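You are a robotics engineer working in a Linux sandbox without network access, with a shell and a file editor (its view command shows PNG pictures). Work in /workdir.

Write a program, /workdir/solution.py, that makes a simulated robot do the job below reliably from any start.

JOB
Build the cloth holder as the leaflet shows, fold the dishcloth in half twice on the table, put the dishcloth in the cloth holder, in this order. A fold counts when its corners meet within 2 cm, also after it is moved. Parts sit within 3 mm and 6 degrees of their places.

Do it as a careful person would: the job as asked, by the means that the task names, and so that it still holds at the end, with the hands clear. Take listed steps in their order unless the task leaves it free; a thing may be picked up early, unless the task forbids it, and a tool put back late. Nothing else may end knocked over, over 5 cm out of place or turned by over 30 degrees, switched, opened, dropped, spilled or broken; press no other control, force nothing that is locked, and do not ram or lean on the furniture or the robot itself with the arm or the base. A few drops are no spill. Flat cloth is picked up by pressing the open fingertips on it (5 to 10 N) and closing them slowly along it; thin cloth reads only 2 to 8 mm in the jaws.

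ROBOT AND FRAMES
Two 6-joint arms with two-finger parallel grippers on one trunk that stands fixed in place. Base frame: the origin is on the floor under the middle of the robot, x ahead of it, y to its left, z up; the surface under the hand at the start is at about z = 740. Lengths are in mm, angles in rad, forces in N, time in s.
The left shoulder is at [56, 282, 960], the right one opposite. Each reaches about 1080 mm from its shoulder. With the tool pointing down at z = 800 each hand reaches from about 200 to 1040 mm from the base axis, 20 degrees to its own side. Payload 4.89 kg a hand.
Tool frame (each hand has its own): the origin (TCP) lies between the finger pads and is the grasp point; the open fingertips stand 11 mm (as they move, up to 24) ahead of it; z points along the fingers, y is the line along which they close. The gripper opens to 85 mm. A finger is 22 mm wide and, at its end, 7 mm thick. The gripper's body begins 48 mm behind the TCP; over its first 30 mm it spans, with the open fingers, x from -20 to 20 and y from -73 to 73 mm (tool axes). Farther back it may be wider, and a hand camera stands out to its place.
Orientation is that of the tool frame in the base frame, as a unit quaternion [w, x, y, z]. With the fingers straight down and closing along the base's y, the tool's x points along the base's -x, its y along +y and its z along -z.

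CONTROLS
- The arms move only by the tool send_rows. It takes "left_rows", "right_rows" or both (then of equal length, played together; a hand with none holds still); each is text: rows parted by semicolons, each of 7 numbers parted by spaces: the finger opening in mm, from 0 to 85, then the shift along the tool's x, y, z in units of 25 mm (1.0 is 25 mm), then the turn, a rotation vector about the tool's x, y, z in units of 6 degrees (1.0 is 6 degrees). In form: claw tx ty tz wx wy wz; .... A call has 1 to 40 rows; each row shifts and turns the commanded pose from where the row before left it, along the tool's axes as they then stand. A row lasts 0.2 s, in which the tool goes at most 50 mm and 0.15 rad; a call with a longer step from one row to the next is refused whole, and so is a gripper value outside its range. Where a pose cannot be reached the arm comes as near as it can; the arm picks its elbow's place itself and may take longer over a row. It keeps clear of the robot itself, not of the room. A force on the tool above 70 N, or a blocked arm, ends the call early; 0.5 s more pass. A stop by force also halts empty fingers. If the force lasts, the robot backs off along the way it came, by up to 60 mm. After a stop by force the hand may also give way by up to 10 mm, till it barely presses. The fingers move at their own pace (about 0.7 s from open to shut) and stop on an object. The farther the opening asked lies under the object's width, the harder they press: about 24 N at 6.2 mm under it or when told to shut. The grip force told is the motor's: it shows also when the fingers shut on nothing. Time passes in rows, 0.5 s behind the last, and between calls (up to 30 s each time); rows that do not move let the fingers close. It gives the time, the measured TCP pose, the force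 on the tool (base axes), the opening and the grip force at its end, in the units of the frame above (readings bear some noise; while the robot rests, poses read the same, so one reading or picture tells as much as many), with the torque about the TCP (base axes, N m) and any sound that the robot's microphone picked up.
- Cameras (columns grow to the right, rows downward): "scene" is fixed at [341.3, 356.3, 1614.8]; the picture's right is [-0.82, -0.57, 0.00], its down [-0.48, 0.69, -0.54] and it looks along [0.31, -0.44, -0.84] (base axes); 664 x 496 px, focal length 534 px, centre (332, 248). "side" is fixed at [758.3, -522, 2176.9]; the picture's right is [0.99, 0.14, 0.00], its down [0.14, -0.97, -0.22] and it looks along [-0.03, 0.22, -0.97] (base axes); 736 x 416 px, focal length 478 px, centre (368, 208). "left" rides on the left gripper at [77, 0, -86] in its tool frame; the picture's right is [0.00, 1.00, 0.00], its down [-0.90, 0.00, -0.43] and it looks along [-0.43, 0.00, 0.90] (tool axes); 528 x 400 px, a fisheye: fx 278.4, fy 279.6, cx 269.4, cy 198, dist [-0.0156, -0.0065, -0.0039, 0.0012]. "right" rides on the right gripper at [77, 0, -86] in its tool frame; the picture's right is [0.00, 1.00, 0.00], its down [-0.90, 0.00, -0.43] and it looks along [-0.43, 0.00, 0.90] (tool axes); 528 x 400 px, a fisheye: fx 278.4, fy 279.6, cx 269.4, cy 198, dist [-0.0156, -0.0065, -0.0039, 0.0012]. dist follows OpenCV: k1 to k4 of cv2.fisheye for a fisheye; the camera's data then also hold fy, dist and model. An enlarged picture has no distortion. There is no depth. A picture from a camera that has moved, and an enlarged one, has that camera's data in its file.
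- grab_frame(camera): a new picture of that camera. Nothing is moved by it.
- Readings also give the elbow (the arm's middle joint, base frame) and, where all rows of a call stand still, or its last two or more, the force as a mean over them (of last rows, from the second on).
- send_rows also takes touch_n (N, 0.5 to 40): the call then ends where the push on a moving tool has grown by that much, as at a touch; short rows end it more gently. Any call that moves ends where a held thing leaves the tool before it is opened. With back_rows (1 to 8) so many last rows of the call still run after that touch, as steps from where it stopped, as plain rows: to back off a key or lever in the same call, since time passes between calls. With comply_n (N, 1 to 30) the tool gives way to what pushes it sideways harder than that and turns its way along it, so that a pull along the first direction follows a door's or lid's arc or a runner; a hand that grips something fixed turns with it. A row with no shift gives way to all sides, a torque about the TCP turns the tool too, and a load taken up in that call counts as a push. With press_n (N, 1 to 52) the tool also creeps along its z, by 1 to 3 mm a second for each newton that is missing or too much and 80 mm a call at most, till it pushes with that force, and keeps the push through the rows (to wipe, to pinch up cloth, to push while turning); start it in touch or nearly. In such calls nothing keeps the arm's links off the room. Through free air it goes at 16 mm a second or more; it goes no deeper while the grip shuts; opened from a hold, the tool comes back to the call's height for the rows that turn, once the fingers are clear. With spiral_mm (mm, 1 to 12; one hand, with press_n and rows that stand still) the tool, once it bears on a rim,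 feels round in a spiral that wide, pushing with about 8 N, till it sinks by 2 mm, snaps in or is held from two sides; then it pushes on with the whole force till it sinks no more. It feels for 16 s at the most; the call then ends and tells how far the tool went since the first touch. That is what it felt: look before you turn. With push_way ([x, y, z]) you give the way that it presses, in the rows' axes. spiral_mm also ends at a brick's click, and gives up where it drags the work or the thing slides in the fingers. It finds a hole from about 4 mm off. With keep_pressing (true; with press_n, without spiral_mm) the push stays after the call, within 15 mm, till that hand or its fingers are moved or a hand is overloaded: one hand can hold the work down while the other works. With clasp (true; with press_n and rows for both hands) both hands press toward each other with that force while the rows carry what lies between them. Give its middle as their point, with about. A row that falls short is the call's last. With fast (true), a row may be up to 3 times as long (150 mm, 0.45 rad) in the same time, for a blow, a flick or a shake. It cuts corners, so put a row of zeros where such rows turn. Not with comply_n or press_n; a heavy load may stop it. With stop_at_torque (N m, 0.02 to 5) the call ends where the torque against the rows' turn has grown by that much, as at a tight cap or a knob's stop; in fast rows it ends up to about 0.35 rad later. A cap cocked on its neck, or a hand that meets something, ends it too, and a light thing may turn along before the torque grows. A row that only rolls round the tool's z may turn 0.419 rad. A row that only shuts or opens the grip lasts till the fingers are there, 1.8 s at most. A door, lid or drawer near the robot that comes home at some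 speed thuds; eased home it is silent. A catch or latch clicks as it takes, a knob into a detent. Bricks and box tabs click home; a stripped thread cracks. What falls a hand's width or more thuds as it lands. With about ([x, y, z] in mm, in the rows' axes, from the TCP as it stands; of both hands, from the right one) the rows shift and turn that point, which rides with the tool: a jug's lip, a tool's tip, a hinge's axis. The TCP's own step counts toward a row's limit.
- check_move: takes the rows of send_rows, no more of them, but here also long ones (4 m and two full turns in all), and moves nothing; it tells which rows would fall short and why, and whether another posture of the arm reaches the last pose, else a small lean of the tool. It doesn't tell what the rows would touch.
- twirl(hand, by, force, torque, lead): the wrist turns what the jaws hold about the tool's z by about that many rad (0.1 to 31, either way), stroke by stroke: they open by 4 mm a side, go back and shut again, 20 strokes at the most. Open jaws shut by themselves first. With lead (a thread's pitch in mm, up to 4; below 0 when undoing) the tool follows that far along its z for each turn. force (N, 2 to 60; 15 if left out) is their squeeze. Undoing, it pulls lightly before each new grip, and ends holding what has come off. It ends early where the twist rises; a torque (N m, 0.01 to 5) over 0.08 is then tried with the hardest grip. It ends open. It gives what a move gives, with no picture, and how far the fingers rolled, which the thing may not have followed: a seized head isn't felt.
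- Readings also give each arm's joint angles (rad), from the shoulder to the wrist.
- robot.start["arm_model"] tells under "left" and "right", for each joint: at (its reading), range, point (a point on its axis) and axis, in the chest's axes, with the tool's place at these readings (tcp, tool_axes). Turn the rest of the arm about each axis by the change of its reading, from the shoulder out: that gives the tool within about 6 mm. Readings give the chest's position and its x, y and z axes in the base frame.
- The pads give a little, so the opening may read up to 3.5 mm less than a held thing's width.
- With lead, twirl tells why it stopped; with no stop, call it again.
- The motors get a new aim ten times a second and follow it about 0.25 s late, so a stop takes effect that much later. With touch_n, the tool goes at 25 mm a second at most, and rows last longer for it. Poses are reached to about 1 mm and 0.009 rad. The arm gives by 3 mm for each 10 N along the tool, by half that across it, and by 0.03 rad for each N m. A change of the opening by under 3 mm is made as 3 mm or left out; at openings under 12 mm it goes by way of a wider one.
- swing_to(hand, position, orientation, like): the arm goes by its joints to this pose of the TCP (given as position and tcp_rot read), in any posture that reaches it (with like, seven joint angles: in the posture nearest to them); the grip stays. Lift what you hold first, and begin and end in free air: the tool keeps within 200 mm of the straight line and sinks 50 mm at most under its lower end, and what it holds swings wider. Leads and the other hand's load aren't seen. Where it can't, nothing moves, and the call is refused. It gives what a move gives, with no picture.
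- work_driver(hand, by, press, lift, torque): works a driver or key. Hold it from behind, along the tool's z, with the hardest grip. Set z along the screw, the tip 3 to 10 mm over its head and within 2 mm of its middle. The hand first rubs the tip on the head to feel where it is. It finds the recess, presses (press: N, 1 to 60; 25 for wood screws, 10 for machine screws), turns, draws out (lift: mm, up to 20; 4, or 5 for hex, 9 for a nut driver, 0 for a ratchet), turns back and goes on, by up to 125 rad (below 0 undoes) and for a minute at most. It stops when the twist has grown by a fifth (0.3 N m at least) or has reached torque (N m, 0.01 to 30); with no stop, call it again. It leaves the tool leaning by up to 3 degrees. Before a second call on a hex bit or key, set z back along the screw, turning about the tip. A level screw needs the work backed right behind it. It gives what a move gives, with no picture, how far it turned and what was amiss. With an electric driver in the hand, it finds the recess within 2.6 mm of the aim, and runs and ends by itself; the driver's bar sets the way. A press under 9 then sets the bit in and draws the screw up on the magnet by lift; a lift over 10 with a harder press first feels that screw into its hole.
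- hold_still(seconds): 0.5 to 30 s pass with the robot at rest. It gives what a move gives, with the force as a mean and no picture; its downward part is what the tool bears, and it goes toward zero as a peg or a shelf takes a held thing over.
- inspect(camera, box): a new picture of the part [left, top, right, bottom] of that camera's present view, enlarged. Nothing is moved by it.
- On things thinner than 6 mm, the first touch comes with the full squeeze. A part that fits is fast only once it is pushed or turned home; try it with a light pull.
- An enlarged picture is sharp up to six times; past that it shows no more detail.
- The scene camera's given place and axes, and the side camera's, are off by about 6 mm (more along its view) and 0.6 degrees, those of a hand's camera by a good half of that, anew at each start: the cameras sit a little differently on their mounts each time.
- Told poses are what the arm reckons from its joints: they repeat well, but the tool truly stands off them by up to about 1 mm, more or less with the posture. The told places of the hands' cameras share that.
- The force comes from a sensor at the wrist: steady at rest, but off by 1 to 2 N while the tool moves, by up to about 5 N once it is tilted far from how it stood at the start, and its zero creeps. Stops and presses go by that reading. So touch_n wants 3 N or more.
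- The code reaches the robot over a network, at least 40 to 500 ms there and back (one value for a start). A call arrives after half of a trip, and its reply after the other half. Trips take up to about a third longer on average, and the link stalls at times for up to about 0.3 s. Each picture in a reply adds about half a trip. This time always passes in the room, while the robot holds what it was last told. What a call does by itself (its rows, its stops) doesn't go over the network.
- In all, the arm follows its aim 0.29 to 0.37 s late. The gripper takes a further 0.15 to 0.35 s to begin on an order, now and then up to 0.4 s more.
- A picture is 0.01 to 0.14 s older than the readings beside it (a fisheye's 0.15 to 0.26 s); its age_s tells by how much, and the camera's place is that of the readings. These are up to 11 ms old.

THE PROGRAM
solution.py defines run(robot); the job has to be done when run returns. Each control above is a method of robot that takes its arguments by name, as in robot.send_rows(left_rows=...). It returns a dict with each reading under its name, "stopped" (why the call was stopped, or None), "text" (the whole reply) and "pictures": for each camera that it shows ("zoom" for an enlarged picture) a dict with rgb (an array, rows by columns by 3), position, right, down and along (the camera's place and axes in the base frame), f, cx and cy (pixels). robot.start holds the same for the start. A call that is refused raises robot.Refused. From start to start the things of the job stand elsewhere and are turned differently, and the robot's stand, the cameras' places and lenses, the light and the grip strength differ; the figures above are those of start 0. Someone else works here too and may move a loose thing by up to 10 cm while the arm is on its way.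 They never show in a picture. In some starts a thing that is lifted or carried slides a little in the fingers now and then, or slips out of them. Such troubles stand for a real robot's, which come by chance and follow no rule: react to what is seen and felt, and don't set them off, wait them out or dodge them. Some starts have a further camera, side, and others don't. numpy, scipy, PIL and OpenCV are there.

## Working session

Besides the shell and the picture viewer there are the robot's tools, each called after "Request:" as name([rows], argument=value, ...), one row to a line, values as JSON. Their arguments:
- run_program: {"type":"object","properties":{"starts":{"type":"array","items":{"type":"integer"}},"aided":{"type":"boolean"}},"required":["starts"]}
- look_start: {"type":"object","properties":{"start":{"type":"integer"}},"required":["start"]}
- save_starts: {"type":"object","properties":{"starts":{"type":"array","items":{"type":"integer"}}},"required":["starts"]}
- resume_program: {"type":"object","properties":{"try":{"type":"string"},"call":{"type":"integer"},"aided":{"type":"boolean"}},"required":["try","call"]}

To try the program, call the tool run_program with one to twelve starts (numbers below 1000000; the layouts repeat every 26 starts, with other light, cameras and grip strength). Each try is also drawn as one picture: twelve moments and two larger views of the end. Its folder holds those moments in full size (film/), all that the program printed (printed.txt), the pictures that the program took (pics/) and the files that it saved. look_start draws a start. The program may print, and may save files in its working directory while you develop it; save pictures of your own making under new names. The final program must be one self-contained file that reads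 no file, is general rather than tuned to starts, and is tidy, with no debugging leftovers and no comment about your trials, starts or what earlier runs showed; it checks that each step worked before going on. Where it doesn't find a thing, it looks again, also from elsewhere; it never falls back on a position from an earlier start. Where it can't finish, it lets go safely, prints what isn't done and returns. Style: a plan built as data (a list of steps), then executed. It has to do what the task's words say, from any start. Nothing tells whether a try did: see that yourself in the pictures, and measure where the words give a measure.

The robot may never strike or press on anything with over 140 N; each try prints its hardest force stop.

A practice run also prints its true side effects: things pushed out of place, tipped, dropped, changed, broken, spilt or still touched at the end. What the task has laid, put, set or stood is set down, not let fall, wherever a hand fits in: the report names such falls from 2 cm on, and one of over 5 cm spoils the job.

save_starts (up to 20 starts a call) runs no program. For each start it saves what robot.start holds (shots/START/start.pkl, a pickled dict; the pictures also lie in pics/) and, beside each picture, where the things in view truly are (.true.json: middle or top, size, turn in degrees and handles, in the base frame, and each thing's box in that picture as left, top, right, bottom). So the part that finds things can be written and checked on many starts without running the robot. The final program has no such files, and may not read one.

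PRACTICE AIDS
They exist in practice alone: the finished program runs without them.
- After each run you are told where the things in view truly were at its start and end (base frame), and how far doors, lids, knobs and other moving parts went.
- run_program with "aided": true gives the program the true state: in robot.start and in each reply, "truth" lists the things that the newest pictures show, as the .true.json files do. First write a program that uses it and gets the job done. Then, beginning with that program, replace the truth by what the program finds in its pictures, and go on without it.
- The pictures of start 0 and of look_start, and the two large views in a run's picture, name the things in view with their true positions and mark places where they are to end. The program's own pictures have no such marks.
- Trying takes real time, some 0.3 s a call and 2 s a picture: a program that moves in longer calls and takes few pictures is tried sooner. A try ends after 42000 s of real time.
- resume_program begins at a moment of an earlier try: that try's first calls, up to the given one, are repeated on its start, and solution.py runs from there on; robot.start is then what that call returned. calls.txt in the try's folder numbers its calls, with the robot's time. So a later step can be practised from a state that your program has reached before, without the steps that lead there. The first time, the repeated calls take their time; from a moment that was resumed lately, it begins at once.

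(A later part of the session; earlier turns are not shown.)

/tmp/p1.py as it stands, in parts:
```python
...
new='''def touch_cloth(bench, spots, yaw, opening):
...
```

Request:
run_program(starts=[1255,1259,1260,1261,1262,1263,1264,1265,1266,1281,1282])

```text
start 1255: the program ran to its end; ended at 871 s after 343 calls; force stops 0; side effects: none; picture: runs/093_start1255/film.png
truly, at the start (base frame, mm): cloth holder middle [769.0, 314.0, 755.0], turned -68.0 degrees; corner post middle [663.0, -203.0, 784.0], turned -93.0 degrees; corner post middle [723.0, -206.0, 784.0], turned -93.0 degrees; corner post middle [783.0, -209.0, 784.0], turned -93.0 degrees; corner post middle [843.0, -211.0, 784.0], turned -93.0 degrees; holder rail middle [720.0, -462.0, 753.0], turned -152.0 degrees; holder rail middle [747.0, -322.0, 757.0], turned -93.0 degrees; holder rail middle [731.0, -247.0, 757.0], turned -98.0 degrees; dishcloth middle [755.0, 19.0, 743.0], its own corners [[601.0, 178.0, 743.0], [598.0, -124.0, 745.0], [902.0, -133.0, 743.0], [902.0, 170.0, 743.0]], 100% lying open; table top [945.0, 10.0, 740.0], turned 90.0 degrees; cloth holder top [769.0, 314.0, 755.0], turned -68.0 degrees; rail board middle [749.0, -292.0, 750.0], turned -93.0 degrees
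truly, at the end (base frame, mm): cloth holder middle [724.0, 337.0, 754.0], turned -88.0 degrees; corner post middle [825.0, 444.0, 788.0], turned -92.0 degrees; corner post middle [617.0, 438.0, 788.0], turned -93.0 degrees; corner post middle [832.0, 236.0, 788.0], turned -93.0 degrees; corner post middle [623.0, 230.0, 788.0], turned -93.0 degrees; holder rail middle [828.0, 340.0, 815.0], turned -178.0 degrees; holder rail middle [727.0, 233.0, 801.0], turned -88.0 degrees; holder rail middle [721.0, 442.0, 801.0], turned -89.0 degrees; dishcloth middle [725.0, 331.0, 770.0], its own corners [[652.0, 272.0, 757.0], [653.0, 268.0, 775.0], [642.0, 269.0, 766.0], [647.0, 267.0, 762.0]], 26% lying open; table top [945.0, 10.0, 740.0], turned 90.0 degrees; cloth holder top [724.0, 337.0, 754.0], turned -88.0 degrees

start 1259: the program ran to its end; ended at 717 s after 332 calls; force stops 0; side effects: none; picture: runs/093_start1259/film.png
truly, at the start (base frame, mm): cloth holder middle [700.0, 239.0, 754.0], turned -93.0 degrees; corner post middle [538.0, -259.0, 784.0], turned -89.0 degrees; corner post middle [598.0, -258.0, 784.0], turned -89.0 degrees; corner post middle [658.0, -257.0, 784.0], turned -89.0 degrees; corner post middle [718.0, -256.0, 784.0], turned -89.0 degrees; holder rail middle [595.0, -498.0, 747.0], turned 74.0 degrees; holder rail middle [629.0, -373.0, 757.0], turned -89.0 degrees; holder rail middle [629.0, -318.0, 757.0], turned -89.0 degrees; dishcloth middle [656.0, -31.0, 743.0], its own corners [[501.0, 127.0, 743.0], [498.0, -174.0, 745.0], [802.0, -183.0, 743.0], [803.0, 115.0, 758.0]], 100% lying open; table top [845.0, -40.0, 740.0], turned 90.0 degrees; cloth holder top [700.0, 239.0, 754.0], turned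 -93.0 degrees; rail board middle [629.0, -343.0, 750.0], turned -89.0 degrees
truly, at the end (base frame, mm): cloth holder middle [684.0, 297.0, 754.0], turned -87.0 degrees; corner post middle [575.0, 396.0, 788.0], turned -89.0 degrees; corner post middle [782.0, 406.0, 788.0], turned -89.0 degrees; corner post middle [793.0, 199.0, 788.0], turned -89.0 degrees; corner post middle [585.0, 188.0, 788.0], turned -89.0 degrees; holder rail middle [787.0, 302.0, 815.0], turned 3.0 degrees; holder rail middle [690.0, 194.0, 801.0], turned -87.0 degrees; holder rail middle [679.0, 401.0, 801.0], turned -87.0 degrees; dishcloth middle [682.0, 291.0, 771.0], its own corners [[606.0, 231.0, 757.0], [611.0, 229.0, 774.0], [598.0, 231.0, 768.0], [600.0, 233.0, 762.0]], 25% lying open; table top [845.0, -40.0, 740.0], turned 90.0 degrees; cloth holder top [684.0, 297.0, 754.0], turned -87.0 degrees; red t-shirt middle [745.0, 666.0, 742.0], its own corners (two of the hem, then the upper outer ends) [[578.0, 435.0, 742.0], [911.0, 435.0, 742.0], [997.0, 781.0, 743.0], [493.0, 781.0, 743.0]], the middle of its top edge [745.0, 869.0, 742.0], 100% lying open
put on the right rail: the rail was not gripped

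start 1260: the program ran to its end; ended at 784 s after 353 calls; force stops 0; side effects: none; picture: runs/093_start1260/film.png
truly, at the start (base frame, mm): cloth holder middle [681.0, 97.0, 754.0], turned -103.0 degrees; corner post middle [605.0, -355.0, 784.0], turned -90.0 degrees; corner post middle [665.0, -355.0, 784.0], turned -90.0 degrees; corner post middle [725.0, -355.0, 784.0], turned -90.0 degrees; corner post middle [785.0, -355.0, 784.0], turned -90.0 degrees; holder rail middle [667.0, -594.0, 752.0], turned 110.0 degrees; holder rail middle [695.0, -470.0, 757.0], turned -90.0 degrees; holder rail middle [695.0, -415.0, 757.0], turned -90.0 degrees; dishcloth middle [706.0, -130.0, 747.0], its own corners [[556.0, 19.0, 781.0], [549.0, -273.0, 745.0], [852.0, -280.0, 743.0], [839.0, 22.0, 743.0]], 100% lying open; table top [895.0, -140.0, 740.0], turned 90.0 degrees; cloth holder top [681.0, 97.0, 754.0], turned -103.0 degrees; rail board middle [695.0, -440.0, 750.0], turned -90.0 degrees
truly, at the end (base frame, mm): cloth holder middle [727.0, 189.0, 754.0], turned -89.0 degrees; corner post middle [829.0, 296.0, 788.0], turned -90.0 degrees; corner post middle [620.0, 290.0, 788.0], turned -90.0 degrees; corner post middle [834.0, 87.0, 788.0], turned -91.0 degrees; corner post middle [626.0, 82.0, 788.0], turned -90.0 degrees; holder rail middle [832.0, 191.0, 815.0], turned 1.0 degrees; holder rail middle [729.0, 85.0, 801.0], turned -89.0 degrees; holder rail middle [725.0, 293.0, 801.0], turned -88.0 degrees; dishcloth middle [729.0, 182.0, 770.0], its own corners [[657.0, 118.0, 757.0], [656.0, 121.0, 774.0], [646.0, 120.0, 767.0], [648.0, 119.0, 762.0]], 26% lying open; table top [895.0, -140.0, 740.0], turned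 90.0 degrees; cloth holder top [727.0, 189.0, 754.0], turned -89.0 degrees; rail board middle [695.0, -440.0, 750.0], turned -90.0 degrees; red t-shirt middle [795.0, 566.0, 742.0], its own corners (two of the hem, then the upper outer ends) [[628.0, 335.0, 742.0], [961.0, 335.0, 742.0], [1047.0, 681.0, 743.0], [543.0, 681.0, 743.0]], the middle of its top edge [795.0, 769.0, 742.0], 100% lying open

start 1261: the program ran to its end; ended at 861 s after 353 calls; force stops 0; side effects: none; picture: runs/093_start1261/film.png
truly, at the start (base frame, mm): cloth holder middle [835.0, 134.0, 754.0], turned -100.0 degrees; corner post middle [705.0, -305.0, 784.0], turned -90.0 degrees; corner post middle [765.0, -305.0, 784.0], turned -90.0 degrees; corner post middle [825.0, -305.0, 784.0], turned -90.0 degrees; corner post middle [885.0, -305.0, 784.0], turned -90.0 degrees; holder rail middle [783.0, -560.0, 747.0], turned 80.0 degrees; holder rail middle [728.0, -423.0, 757.0], turned -100.0 degrees; holder rail middle [795.0, -365.0, 757.0], turned -90.0 degrees; dishcloth middle [806.0, -80.0, 748.0], its own corners [[669.0, 81.0, 743.0], [649.0, -222.0, 745.0], [953.0, -230.0, 743.0], [953.0, 61.0, 756.0]], 100% lying open; table top [995.0, -90.0, 740.0], turned 90.0 degrees; cloth holder top [835.0, 134.0, 754.0], turned -100.0 degrees; rail board middle [795.0, -390.0, 750.0], turned -90.0 degrees
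truly, at the end (base frame, mm): cloth holder middle [741.0, 232.0, 754.0], turned -91.0 degrees; corner post middle [847.0, 334.0, 788.0], turned -90.0 degrees; corner post middle [638.0, 337.0, 788.0], turned -89.0 degrees; corner post middle [843.0, 126.0, 788.0], turned -90.0 degrees; corner post middle [635.0, 129.0, 788.0], turned -90.0 degrees; holder rail middle [845.0, 230.0, 815.0], turned -1.0 degrees; holder rail middle [739.0, 127.0, 801.0], turned -91.0 degrees; holder rail middle [743.0, 335.0, 801.0], turned -91.0 degrees; dishcloth middle [739.0, 229.0, 771.0], its own corners [[660.0, 173.0, 757.0], [665.0, 171.0, 773.0], [651.0, 178.0, 768.0], [653.0, 175.0, 762.0]], 26% lying open; table top [995.0, -90.0, 740.0], turned 90.0 degrees; cloth holder top [741.0, 232.0, 754.0], turned -91.0 degrees

start 1262: the program ran to its end; ended at 1142 s after 517 calls; force stops 0; side effects: none; picture: runs/093_start1262/film.png
truly, at the start (base frame, mm): cloth holder middle [607.0, 98.0, 754.0], turned -84.0 degrees; corner post middle [555.0, -405.0, 784.0], turned -90.0 degrees; corner post middle [615.0, -405.0, 784.0], turned -90.0 degrees; corner post middle [675.0, -405.0, 784.0], turned -90.0 degrees; corner post middle [735.0, -405.0, 784.0], turned -90.0 degrees; holder rail middle [635.0, -653.0, 752.0], turned -114.0 degrees; holder rail middle [645.0, -520.0, 757.0], turned -90.0 degrees; holder rail middle [645.0, -465.0, 757.0], turned -90.0 degrees; dishcloth middle [655.0, -179.0, 743.0], its own corners [[502.0, -25.0, 757.0], [497.0, -321.0, 745.0], [800.0, -332.0, 743.0], [803.0, -30.0, 743.0]], 100% lying open; table top [845.0, -190.0, 740.0], turned 90.0 degrees; cloth holder top [607.0, 98.0, 754.0], turned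 -84.0 degrees; rail board middle [645.0, -490.0, 750.0], turned -90.0 degrees; cloth holder leaflet middle [977.0, -221.0, 873.0], turned -69.0 degrees
truly, at the end (base frame, mm): cloth holder middle [686.0, 145.0, 754.0], turned -93.0 degrees; corner post middle [794.0, 244.0, 788.0], turned -90.0 degrees; corner post middle [586.0, 254.0, 788.0], turned 118.0 degrees; corner post middle [784.0, 36.0, 788.0], turned -91.0 degrees; corner post middle [577.0, 47.0, 788.0], turned -90.0 degrees; holder rail middle [789.0, 140.0, 815.0], turned 177.0 degrees; holder rail middle [681.0, 41.0, 801.0], turned -93.0 degrees; holder rail middle [690.0, 249.0, 801.0], turned -93.0 degrees; dishcloth middle [688.0, 136.0, 771.0], its own corners [[610.0, 85.0, 757.0], [608.0, 86.0, 774.0], [597.0, 85.0, 767.0], [603.0, 84.0, 762.0]], 25% lying open; table top [845.0, -190.0, 740.0], turned 90.0 degrees; cloth holder top [686.0, 145.0, 754.0], turned -93.0 degrees; rail board middle [645.0, -490.0, 750.0], turned -90.0 degrees; red t-shirt middle [745.0, 516.0, 742.0], its own corners (two of the hem, then the upper outer ends) [[579.0, 285.0, 742.0], [910.0, 285.0, 742.0], [997.0, 631.0, 742.0], [493.0, 631.0, 742.0]], the middle of its top edge [745.0, 719.0, 742.0], 100% lying open
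slide the base clear of the dishcloth: the dishcloth hung on to the base
set the front left post: a move was stopped in row 23 (right hand): the held thing left the tool; the commanded pose is now the measured one
set the front left post: a move was stopped in row 9 (left hand): the held thing left the tool; the commanded pose is now the measured one
put on the back rail: a move was stopped in row 6 (left hand): the held thing left the tool; the commanded pose is now the measured one

start 1263: the program ran to its end; ended at 774 s after 334 calls; force stops 0; side effects: none; picture: runs/093_start1263/film.png
truly, at the start (base frame, mm): cloth holder middle [780.0, 251.0, 754.0], turned -94.0 degrees; corner post middle [655.0, -305.0, 784.0], turned -90.0 degrees; corner post middle [715.0, -305.0, 784.0], turned -90.0 degrees; corner post middle [775.0, -305.0, 784.0], turned -90.0 degrees; corner post middle [835.0, -305.0, 784.0], turned -90.0 degrees; holder rail middle [688.0, -530.0, 747.0], turned -99.0 degrees; holder rail middle [745.0, -420.0, 757.0], turned -90.0 degrees; holder rail middle [779.0, -357.0, 757.0], turned -97.0 degrees; dishcloth middle [756.0, -81.0, 743.0], its own corners [[601.0, 77.0, 743.0], [598.0, -225.0, 745.0], [902.0, -233.0, 743.0], [904.0, 69.0, 743.0]], 100% lying open; table top [945.0, -90.0, 740.0], turned 90.0 degrees; cloth holder top [780.0, 251.0, 754.0], turned -94.0 degrees; rail board middle [745.0, -390.0, 750.0], turned -90.0 degrees
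truly, at the end (base frame, mm): cloth holder middle [756.0, 243.0, 754.0], turned -87.0 degrees; corner post middle [855.0, 352.0, 788.0], turned -91.0 degrees; corner post middle [647.0, 341.0, 788.0], turned -90.0 degrees; corner post middle [865.0, 144.0, 788.0], turned -91.0 degrees; corner post middle [658.0, 134.0, 788.0], turned -90.0 degrees; holder rail middle [860.0, 248.0, 815.0], turned -177.0 degrees; holder rail middle [762.0, 139.0, 801.0], turned -87.0 degrees; holder rail middle [751.0, 347.0, 801.0], turned -87.0 degrees; dishcloth middle [754.0, 237.0, 771.0], its own corners [[680.0, 176.0, 757.0], [685.0, 173.0, 774.0], [672.0, 172.0, 767.0], [675.0, 174.0, 762.0]], 26% lying open; table top [945.0, -90.0, 740.0], turned 90.0 degrees; cloth holder top [756.0, 243.0, 754.0], turned -87.0 degrees

start 1264: the program ran to its end; ended at 1023 s after 428 calls; force stops 0; side effects: none; picture: runs/093_start1264/film.png
truly, at the start (base frame, mm): cloth holder middle [649.0, 183.0, 754.0], turned -103.0 degrees; corner post middle [555.0, -355.0, 784.0], turned -90.0 degrees; corner post middle [615.0, -355.0, 784.0], turned -90.0 degrees; corner post middle [675.0, -355.0, 784.0], turned -90.0 degrees; corner post middle [735.0, -355.0, 784.0], turned -90.0 degrees; holder rail middle [604.0, -611.0, 754.0], turned -11.0 degrees; holder rail middle [591.0, -457.0, 757.0], turned 90.0 degrees; holder rail middle [645.0, -415.0, 757.0], turned -90.0 degrees; dishcloth middle [656.0, -131.0, 743.0], its own corners [[501.0, 28.0, 743.0], [498.0, -274.0, 745.0], [802.0, -283.0, 743.0], [804.0, 19.0, 743.0]], 100% lying open; table top [845.0, -140.0, 740.0], turned 90.0 degrees; cloth holder top [649.0, 183.0, 754.0], turned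 -103.0 degrees; rail board middle [645.0, -440.0, 750.0], turned -90.0 degrees; red t-shirt middle [745.0, 567.0, 742.0], its own corners (two of the hem, then the upper outer ends) [[578.0, 335.0, 742.0], [911.0, 335.0, 742.0], [997.0, 681.0, 743.0], [492.0, 681.0, 743.0]], the middle of its top edge [745.0, 769.0, 742.0], 100% lying open
truly, at the end (base frame, mm): cloth holder middle [684.0, 195.0, 754.0], turned -92.0 degrees; corner post middle [791.0, 297.0, 788.0], turned -91.0 degrees; corner post middle [583.0, 302.0, 788.0], turned -98.0 degrees; corner post middle [577.0, 94.0, 788.0], turned -91.0 degrees; corner post middle [785.0, 88.0, 788.0], turned -90.0 degrees; holder rail middle [787.0, 193.0, 815.0], turned -2.0 degrees; holder rail middle [681.0, 91.0, 801.0], turned 88.0 degrees; holder rail middle [687.0, 300.0, 801.0], turned -92.0 degrees; dishcloth middle [685.0, 191.0, 771.0], its own corners [[609.0, 134.0, 757.0], [609.0, 135.0, 774.0], [597.0, 137.0, 767.0], [602.0, 133.0, 762.0]], 26% lying open; table top [845.0, -140.0, 740.0], turned 90.0 degrees; cloth holder top [684.0, 195.0, 754.0], turned -92.0 degrees; rail board middle [645.0, -440.0, 750.0], turned -90.0 degrees; red t-shirt middle [745.0, 567.0, 742.0], its own corners (two of the hem, then the upper outer ends) [[578.0, 335.0, 742.0], [911.0, 335.0, 742.0], [997.0, 681.0, 743.0], [492.0, 681.0, 743.0]], the middle of its top edge [745.0, 769.0, 742.0], 100% lying open
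set the back right post: a move was stopped in row 11 (left hand): the held thing left the tool; the commanded pose is now the measured one
put on the left rail: a move was stopped in row 4 (right hand): the held thing left the tool; the commanded pose is now the measured one
put on the back rail: a move was stopped in row 4 (left hand): the held thing left the tool; the commanded pose is now the measured one

start 1265: the program ran to its end; ended at 794 s after 338 calls; force stops 0; side effects: none; picture: runs/093_start1265/film.png
truly, at the start (base frame, mm): cloth holder middle [869.0, 203.0, 754.0], turned -94.0 degrees; corner post middle [712.0, -346.0, 784.0], turned -95.0 degrees; corner post middle [772.0, -351.0, 784.0], turned -95.0 degrees; corner post middle [832.0, -356.0, 784.0], turned -95.0 degrees; corner post middle [891.0, -362.0, 784.0], turned -95.0 degrees; holder rail middle [737.0, -607.0, 753.0], turned -140.0 degrees; holder rail middle [792.0, -468.0, 757.0], turned -95.0 degrees; holder rail middle [797.0, -414.0, 757.0], turned -95.0 degrees; dishcloth middle [806.0, -131.0, 743.0], its own corners [[651.0, 28.0, 743.0], [648.0, -274.0, 745.0], [952.0, -283.0, 743.0], [954.0, 19.0, 743.0]], 100% lying open; table top [995.0, -140.0, 740.0], turned 90.0 degrees; cloth holder top [869.0, 203.0, 754.0], turned -94.0 degrees; rail board middle [794.0, -439.0, 750.0], turned -95.0 degrees
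truly, at the end (base frame, mm): cloth holder middle [746.0, 185.0, 754.0], turned -89.0 degrees; corner post middle [848.0, 291.0, 788.0], turned -96.0 degrees; corner post middle [640.0, 287.0, 788.0], turned -95.0 degrees; corner post middle [852.0, 83.0, 788.0], turned -96.0 degrees; corner post middle [644.0, 79.0, 788.0], turned -95.0 degrees; holder rail middle [850.0, 187.0, 815.0], turned -179.0 degrees; holder rail middle [748.0, 81.0, 801.0], turned -89.0 degrees; holder rail middle [743.0, 289.0, 801.0], turned -89.0 degrees; dishcloth middle [748.0, 176.0, 773.0], its own corners [[679.0, 117.0, 757.0], [675.0, 118.0, 776.0], [667.0, 118.0, 766.0], [668.0, 119.0, 760.0]], 24% lying open; table top [995.0, -140.0, 740.0], turned 90.0 degrees; cloth holder top [746.0, 185.0, 754.0], turned -89.0 degrees

start 1266: the program ran to its end; ended at 735 s after 329 calls; force stops 0; side effects: none; picture: runs/093_start1266/film.png
truly, at the start (base frame, mm): cloth holder middle [639.0, 103.0, 755.0], turned -107.0 degrees; corner post middle [555.0, -405.0, 784.0], turned -90.0 degrees; corner post middle [615.0, -405.0, 784.0], turned -90.0 degrees; corner post middle [675.0, -405.0, 784.0], turned -90.0 degrees; corner post middle [735.0, -405.0, 784.0], turned -90.0 degrees; holder rail middle [634.0, -672.0, 747.0], turned -57.0 degrees; holder rail middle [645.0, -520.0, 757.0], turned -90.0 degrees; holder rail middle [645.0, -465.0, 757.0], turned -90.0 degrees; dishcloth middle [657.0, -180.0, 743.0], its own corners [[506.0, -21.0, 743.0], [499.0, -323.0, 745.0], [801.0, -332.0, 743.0], [804.0, -30.0, 743.0]], 100% lying open; table top [845.0, -190.0, 740.0], turned 90.0 degrees; cloth holder top [639.0, 103.0, 755.0], turned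 -107.0 degrees; rail board middle [645.0, -490.0, 750.0], turned -90.0 degrees
truly, at the end (base frame, mm): cloth holder middle [680.0, 141.0, 754.0], turned -91.0 degrees; corner post middle [787.0, 242.0, 788.0], turned -88.0 degrees; corner post middle [579.0, 248.0, 788.0], turned -90.0 degrees; corner post middle [782.0, 34.0, 788.0], turned -90.0 degrees; corner post middle [573.0, 39.0, 788.0], turned -90.0 degrees; holder rail middle [784.0, 139.0, 815.0], turned 179.0 degrees; holder rail middle [678.0, 37.0, 801.0], turned -91.0 degrees; holder rail middle [683.0, 244.0, 801.0], turned -92.0 degrees; dishcloth middle [680.0, 137.0, 771.0], its own corners [[599.0, 85.0, 757.0], [604.0, 79.0, 774.0], [591.0, 82.0, 767.0], [594.0, 88.0, 762.0]], 25% lying open; table top [845.0, -190.0, 740.0], turned 90.0 degrees; cloth holder top [680.0, 141.0, 754.0], turned -91.0 degrees; rail board middle [645.0, -490.0, 750.0], turned -90.0 degrees; red t-shirt middle [745.0, 516.0, 742.0], its own corners (two of the hem, then the upper outer ends) [[578.0, 285.0, 742.0], [911.0, 285.0, 742.0], [997.0, 631.0, 743.0], [493.0, 631.0, 743.0]], the middle of its top edge [745.0, 719.0, 742.0], 100% lying open

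start 1281: the program ran to its end; ended at 1066 s after 455 calls; force stops 0; side effects: none; picture: runs/093_start1281/film.png
truly, at the start (base frame, mm): cloth holder middle [769.0, 314.0, 755.0], turned -68.0 degrees; corner post middle [663.0, -203.0, 784.0], turned -93.0 degrees; corner post middle [723.0, -206.0, 784.0], turned -93.0 degrees; corner post middle [783.0, -209.0, 784.0], turned -93.0 degrees; corner post middle [843.0, -211.0, 784.0], turned -93.0 degrees; holder rail middle [720.0, -462.0, 753.0], turned -152.0 degrees; holder rail middle [747.0, -322.0, 757.0], turned -93.0 degrees; holder rail middle [731.0, -247.0, 757.0], turned -98.0 degrees; dishcloth middle [755.0, 19.0, 743.0], its own corners [[601.0, 178.0, 743.0], [598.0, -124.0, 745.0], [902.0, -133.0, 743.0], [902.0, 170.0, 743.0]], 100% lying open; table top [945.0, 10.0, 740.0], turned 90.0 degrees; cloth holder top [769.0, 314.0, 755.0], turned -68.0 degrees; rail board middle [749.0, -292.0, 750.0], turned -93.0 degrees
truly, at the end (base frame, mm): cloth holder middle [706.0, 335.0, 754.0], turned -88.0 degrees; corner post middle [806.0, 443.0, 788.0], turned -94.0 degrees; corner post middle [598.0, 436.0, 788.0], turned 100.0 degrees; corner post middle [813.0, 235.0, 788.0], turned -93.0 degrees; corner post middle [605.0, 228.0, 788.0], turned -93.0 degrees; holder rail middle [809.0, 338.0, 815.0], turned -178.0 degrees; holder rail middle [709.0, 231.0, 801.0], turned -88.0 degrees; holder rail middle [702.0, 439.0, 801.0], turned -88.0 degrees; dishcloth middle [707.0, 328.0, 771.0], its own corners [[633.0, 267.0, 757.0], [631.0, 269.0, 774.0], [621.0, 269.0, 767.0], [627.0, 266.0, 762.0]], 26% lying open; table top [945.0, 10.0, 740.0], turned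 90.0 degrees; cloth holder top [706.0, 335.0, 754.0], turned -88.0 degrees
set the front left post: a move was stopped in row 17 (right hand): the held thing left the tool; the commanded pose is now the measured one
set the front left post: the post did not go into its socket
put on the back rail: the rail was moved

start 1282: the program ran to its end; ended at 992 s after 440 calls; force stops 0; side effects: none; picture: runs/093_start1282/film.png
truly, at the start (base frame, mm): cloth holder middle [639.0, 201.0, 754.0], turned -94.0 degrees; corner post middle [544.0, -308.0, 784.0], turned -91.0 degrees; corner post middle [604.0, -309.0, 784.0], turned -91.0 degrees; corner post middle [664.0, -310.0, 784.0], turned -91.0 degrees; corner post middle [724.0, -310.0, 784.0], turned -91.0 degrees; holder rail middle [559.0, -545.0, 754.0], turned 41.0 degrees; holder rail middle [632.0, -424.0, 757.0], turned -91.0 degrees; holder rail middle [633.0, -369.0, 757.0], turned -91.0 degrees; dishcloth middle [656.0, -81.0, 743.0], its own corners [[501.0, 77.0, 743.0], [498.0, -225.0, 745.0], [802.0, -233.0, 743.0], [804.0, 69.0, 743.0]], 100% lying open; table top [845.0, -90.0, 740.0], turned 90.0 degrees; cloth holder top [639.0, 201.0, 754.0], turned -94.0 degrees; rail board middle [632.0, -394.0, 750.0], turned -91.0 degrees
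truly, at the end (base frame, mm): cloth holder middle [669.0, 232.0, 754.0], turned -90.0 degrees; corner post middle [774.0, 335.0, 788.0], turned -74.0 degrees; corner post middle [566.0, 337.0, 788.0], turned -76.0 degrees; corner post middle [772.0, 127.0, 788.0], turned -91.0 degrees; corner post middle [565.0, 129.0, 788.0], turned -104.0 degrees; holder rail middle [774.0, 232.0, 815.0], turned 0.0 degrees; holder rail middle [669.0, 128.0, 801.0], turned -91.0 degrees; holder rail middle [670.0, 336.0, 801.0], turned -90.0 degrees; dishcloth middle [673.0, 226.0, 770.0], its own corners [[600.0, 167.0, 757.0], [596.0, 167.0, 773.0], [585.0, 168.0, 766.0], [593.0, 166.0, 762.0]], 25% lying open; table top [845.0, -90.0, 740.0], turned 90.0 degrees; cloth holder top [669.0, 232.0, 754.0], turned -90.0 degrees; red t-shirt middle [745.0, 616.0, 742.0], its own corners (two of the hem, then the upper outer ends) [[578.0, 385.0, 742.0], [911.0, 385.0, 742.0], [997.0, 731.0, 743.0], [493.0, 731.0, 743.0]], the middle of its top edge [745.0, 819.0, 742.0], 100% lying open; rail board middle [632.0, -394.0, 750.0], turned -91.0 degrees
set the back left post: a move was stopped in row 21 (left hand): the held thing left the tool; the commanded pose is now the measured one
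set the back left post: the post did not go into its socket
put on the back rail: a move was stopped in row 5 (right hand): the held thing left the tool; the commanded pose is now the measured one
```

```bash
cd /workdir && python - <<'E'
import numpy as np, itertools
D={1255:[[652,272,757],[653,268,775],[642,269,766],[647,267,762]],
1259:[[606,231,757],[611,229,774],[598,231,768],[600,233,762]],
1260:[[657,118,757],[656,121,774],[646,120,767],[648,119,762]],
1261:[[660,173,757],[665,171,773],[651,178,768],[653,175,762]],
1262:[[610,85,757],[608,86,774],[597,85,767],[603,84,762]],
1263:[[680,176,757],[685,173,774],[672,172,767],[675,174,762]],
1264:[[609,134,757],[609,135,774],[597,137,767],[602,133,762]],
1265:[[679,117,757],[675,118,776],[667,118,766],[668,119,760]],
1266:[[599,85,757],[604,79,774],[591,82,767],[594,88,762]],
1281:[[633,267,757],[631,269,774],[621,269,767],[627,266,762]],
1282:[[600,167,757],[596,167,773],[585,168,766],[593,166,762]]}
for s,c in D.items():
    c=np.array(c,float); P=list(itertools.combinations(range(4),2))
    print(s,'flat %.1f'%max(np.linalg.norm((c[i]-c[j])[:2]) for i,j in P),'3D %.1f'%max(np.linalg.norm(c[i]-c[j]) for i,j in P))
E
python - <<'E'
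from PIL import Image
import glob
S=[1259,1260,1261,1262,1263,1264,1265,1266,1281,1282]
W=Image.new('RGB',(4*400,3*300))
for k,s in enumerate(S):
    f=sorted(glob.glob(f'/workdir/runs/093_start{s}/film/*.png'))[-1]
    W.paste(Image.open(f).convert('RGB').resize((400,300)),(k%4*400,k//4*300))
W.save('/workdir/dev/ends_093.png')
E
cmp solution.py runs/093_start1282/solution.py && echo tested_file_is_final
```

```text
1255 flat 11.0 3D 18.5
1259 flat 13.2 3D 17.8
1260 flat 11.2 3D 17.3
1261 flat 15.7 3D 16.9
1262 flat 13.0 3D 17.1
1263 flat 13.0 3D 18.0
1264 flat 12.4 3D 17.0
1265 flat 12.0 3D 19.4
1266 flat 13.5 3D 18.7
1281 flat 12.2 3D 17.2
1282 flat 15.0 3D 17.5
tested_file_is_final
```

View /workdir/dev/ends_093.png

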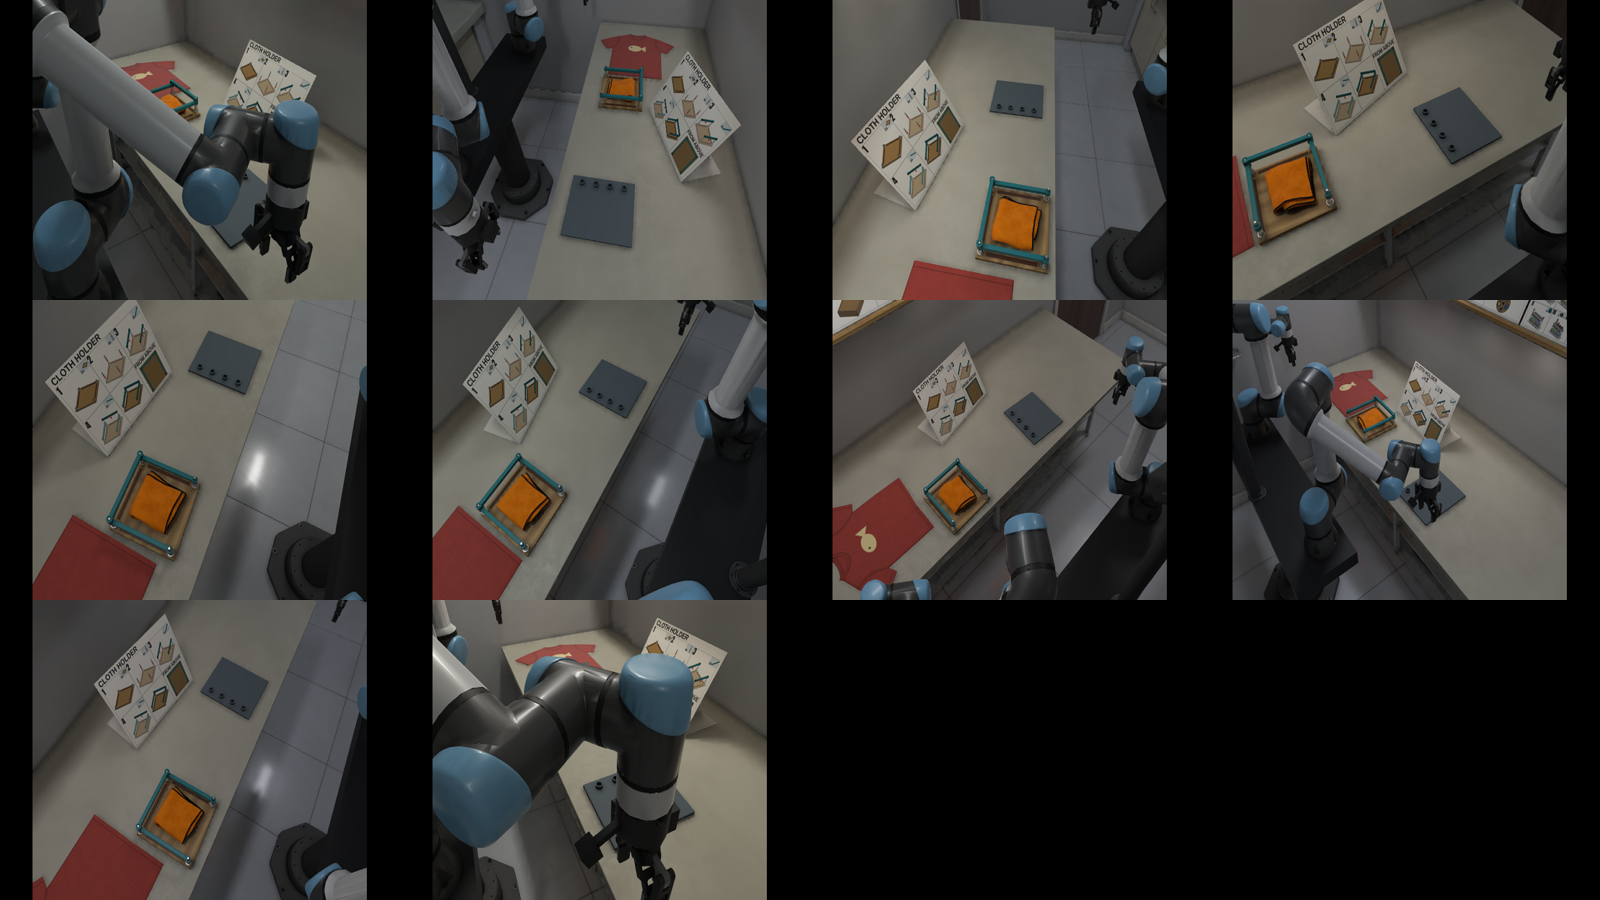

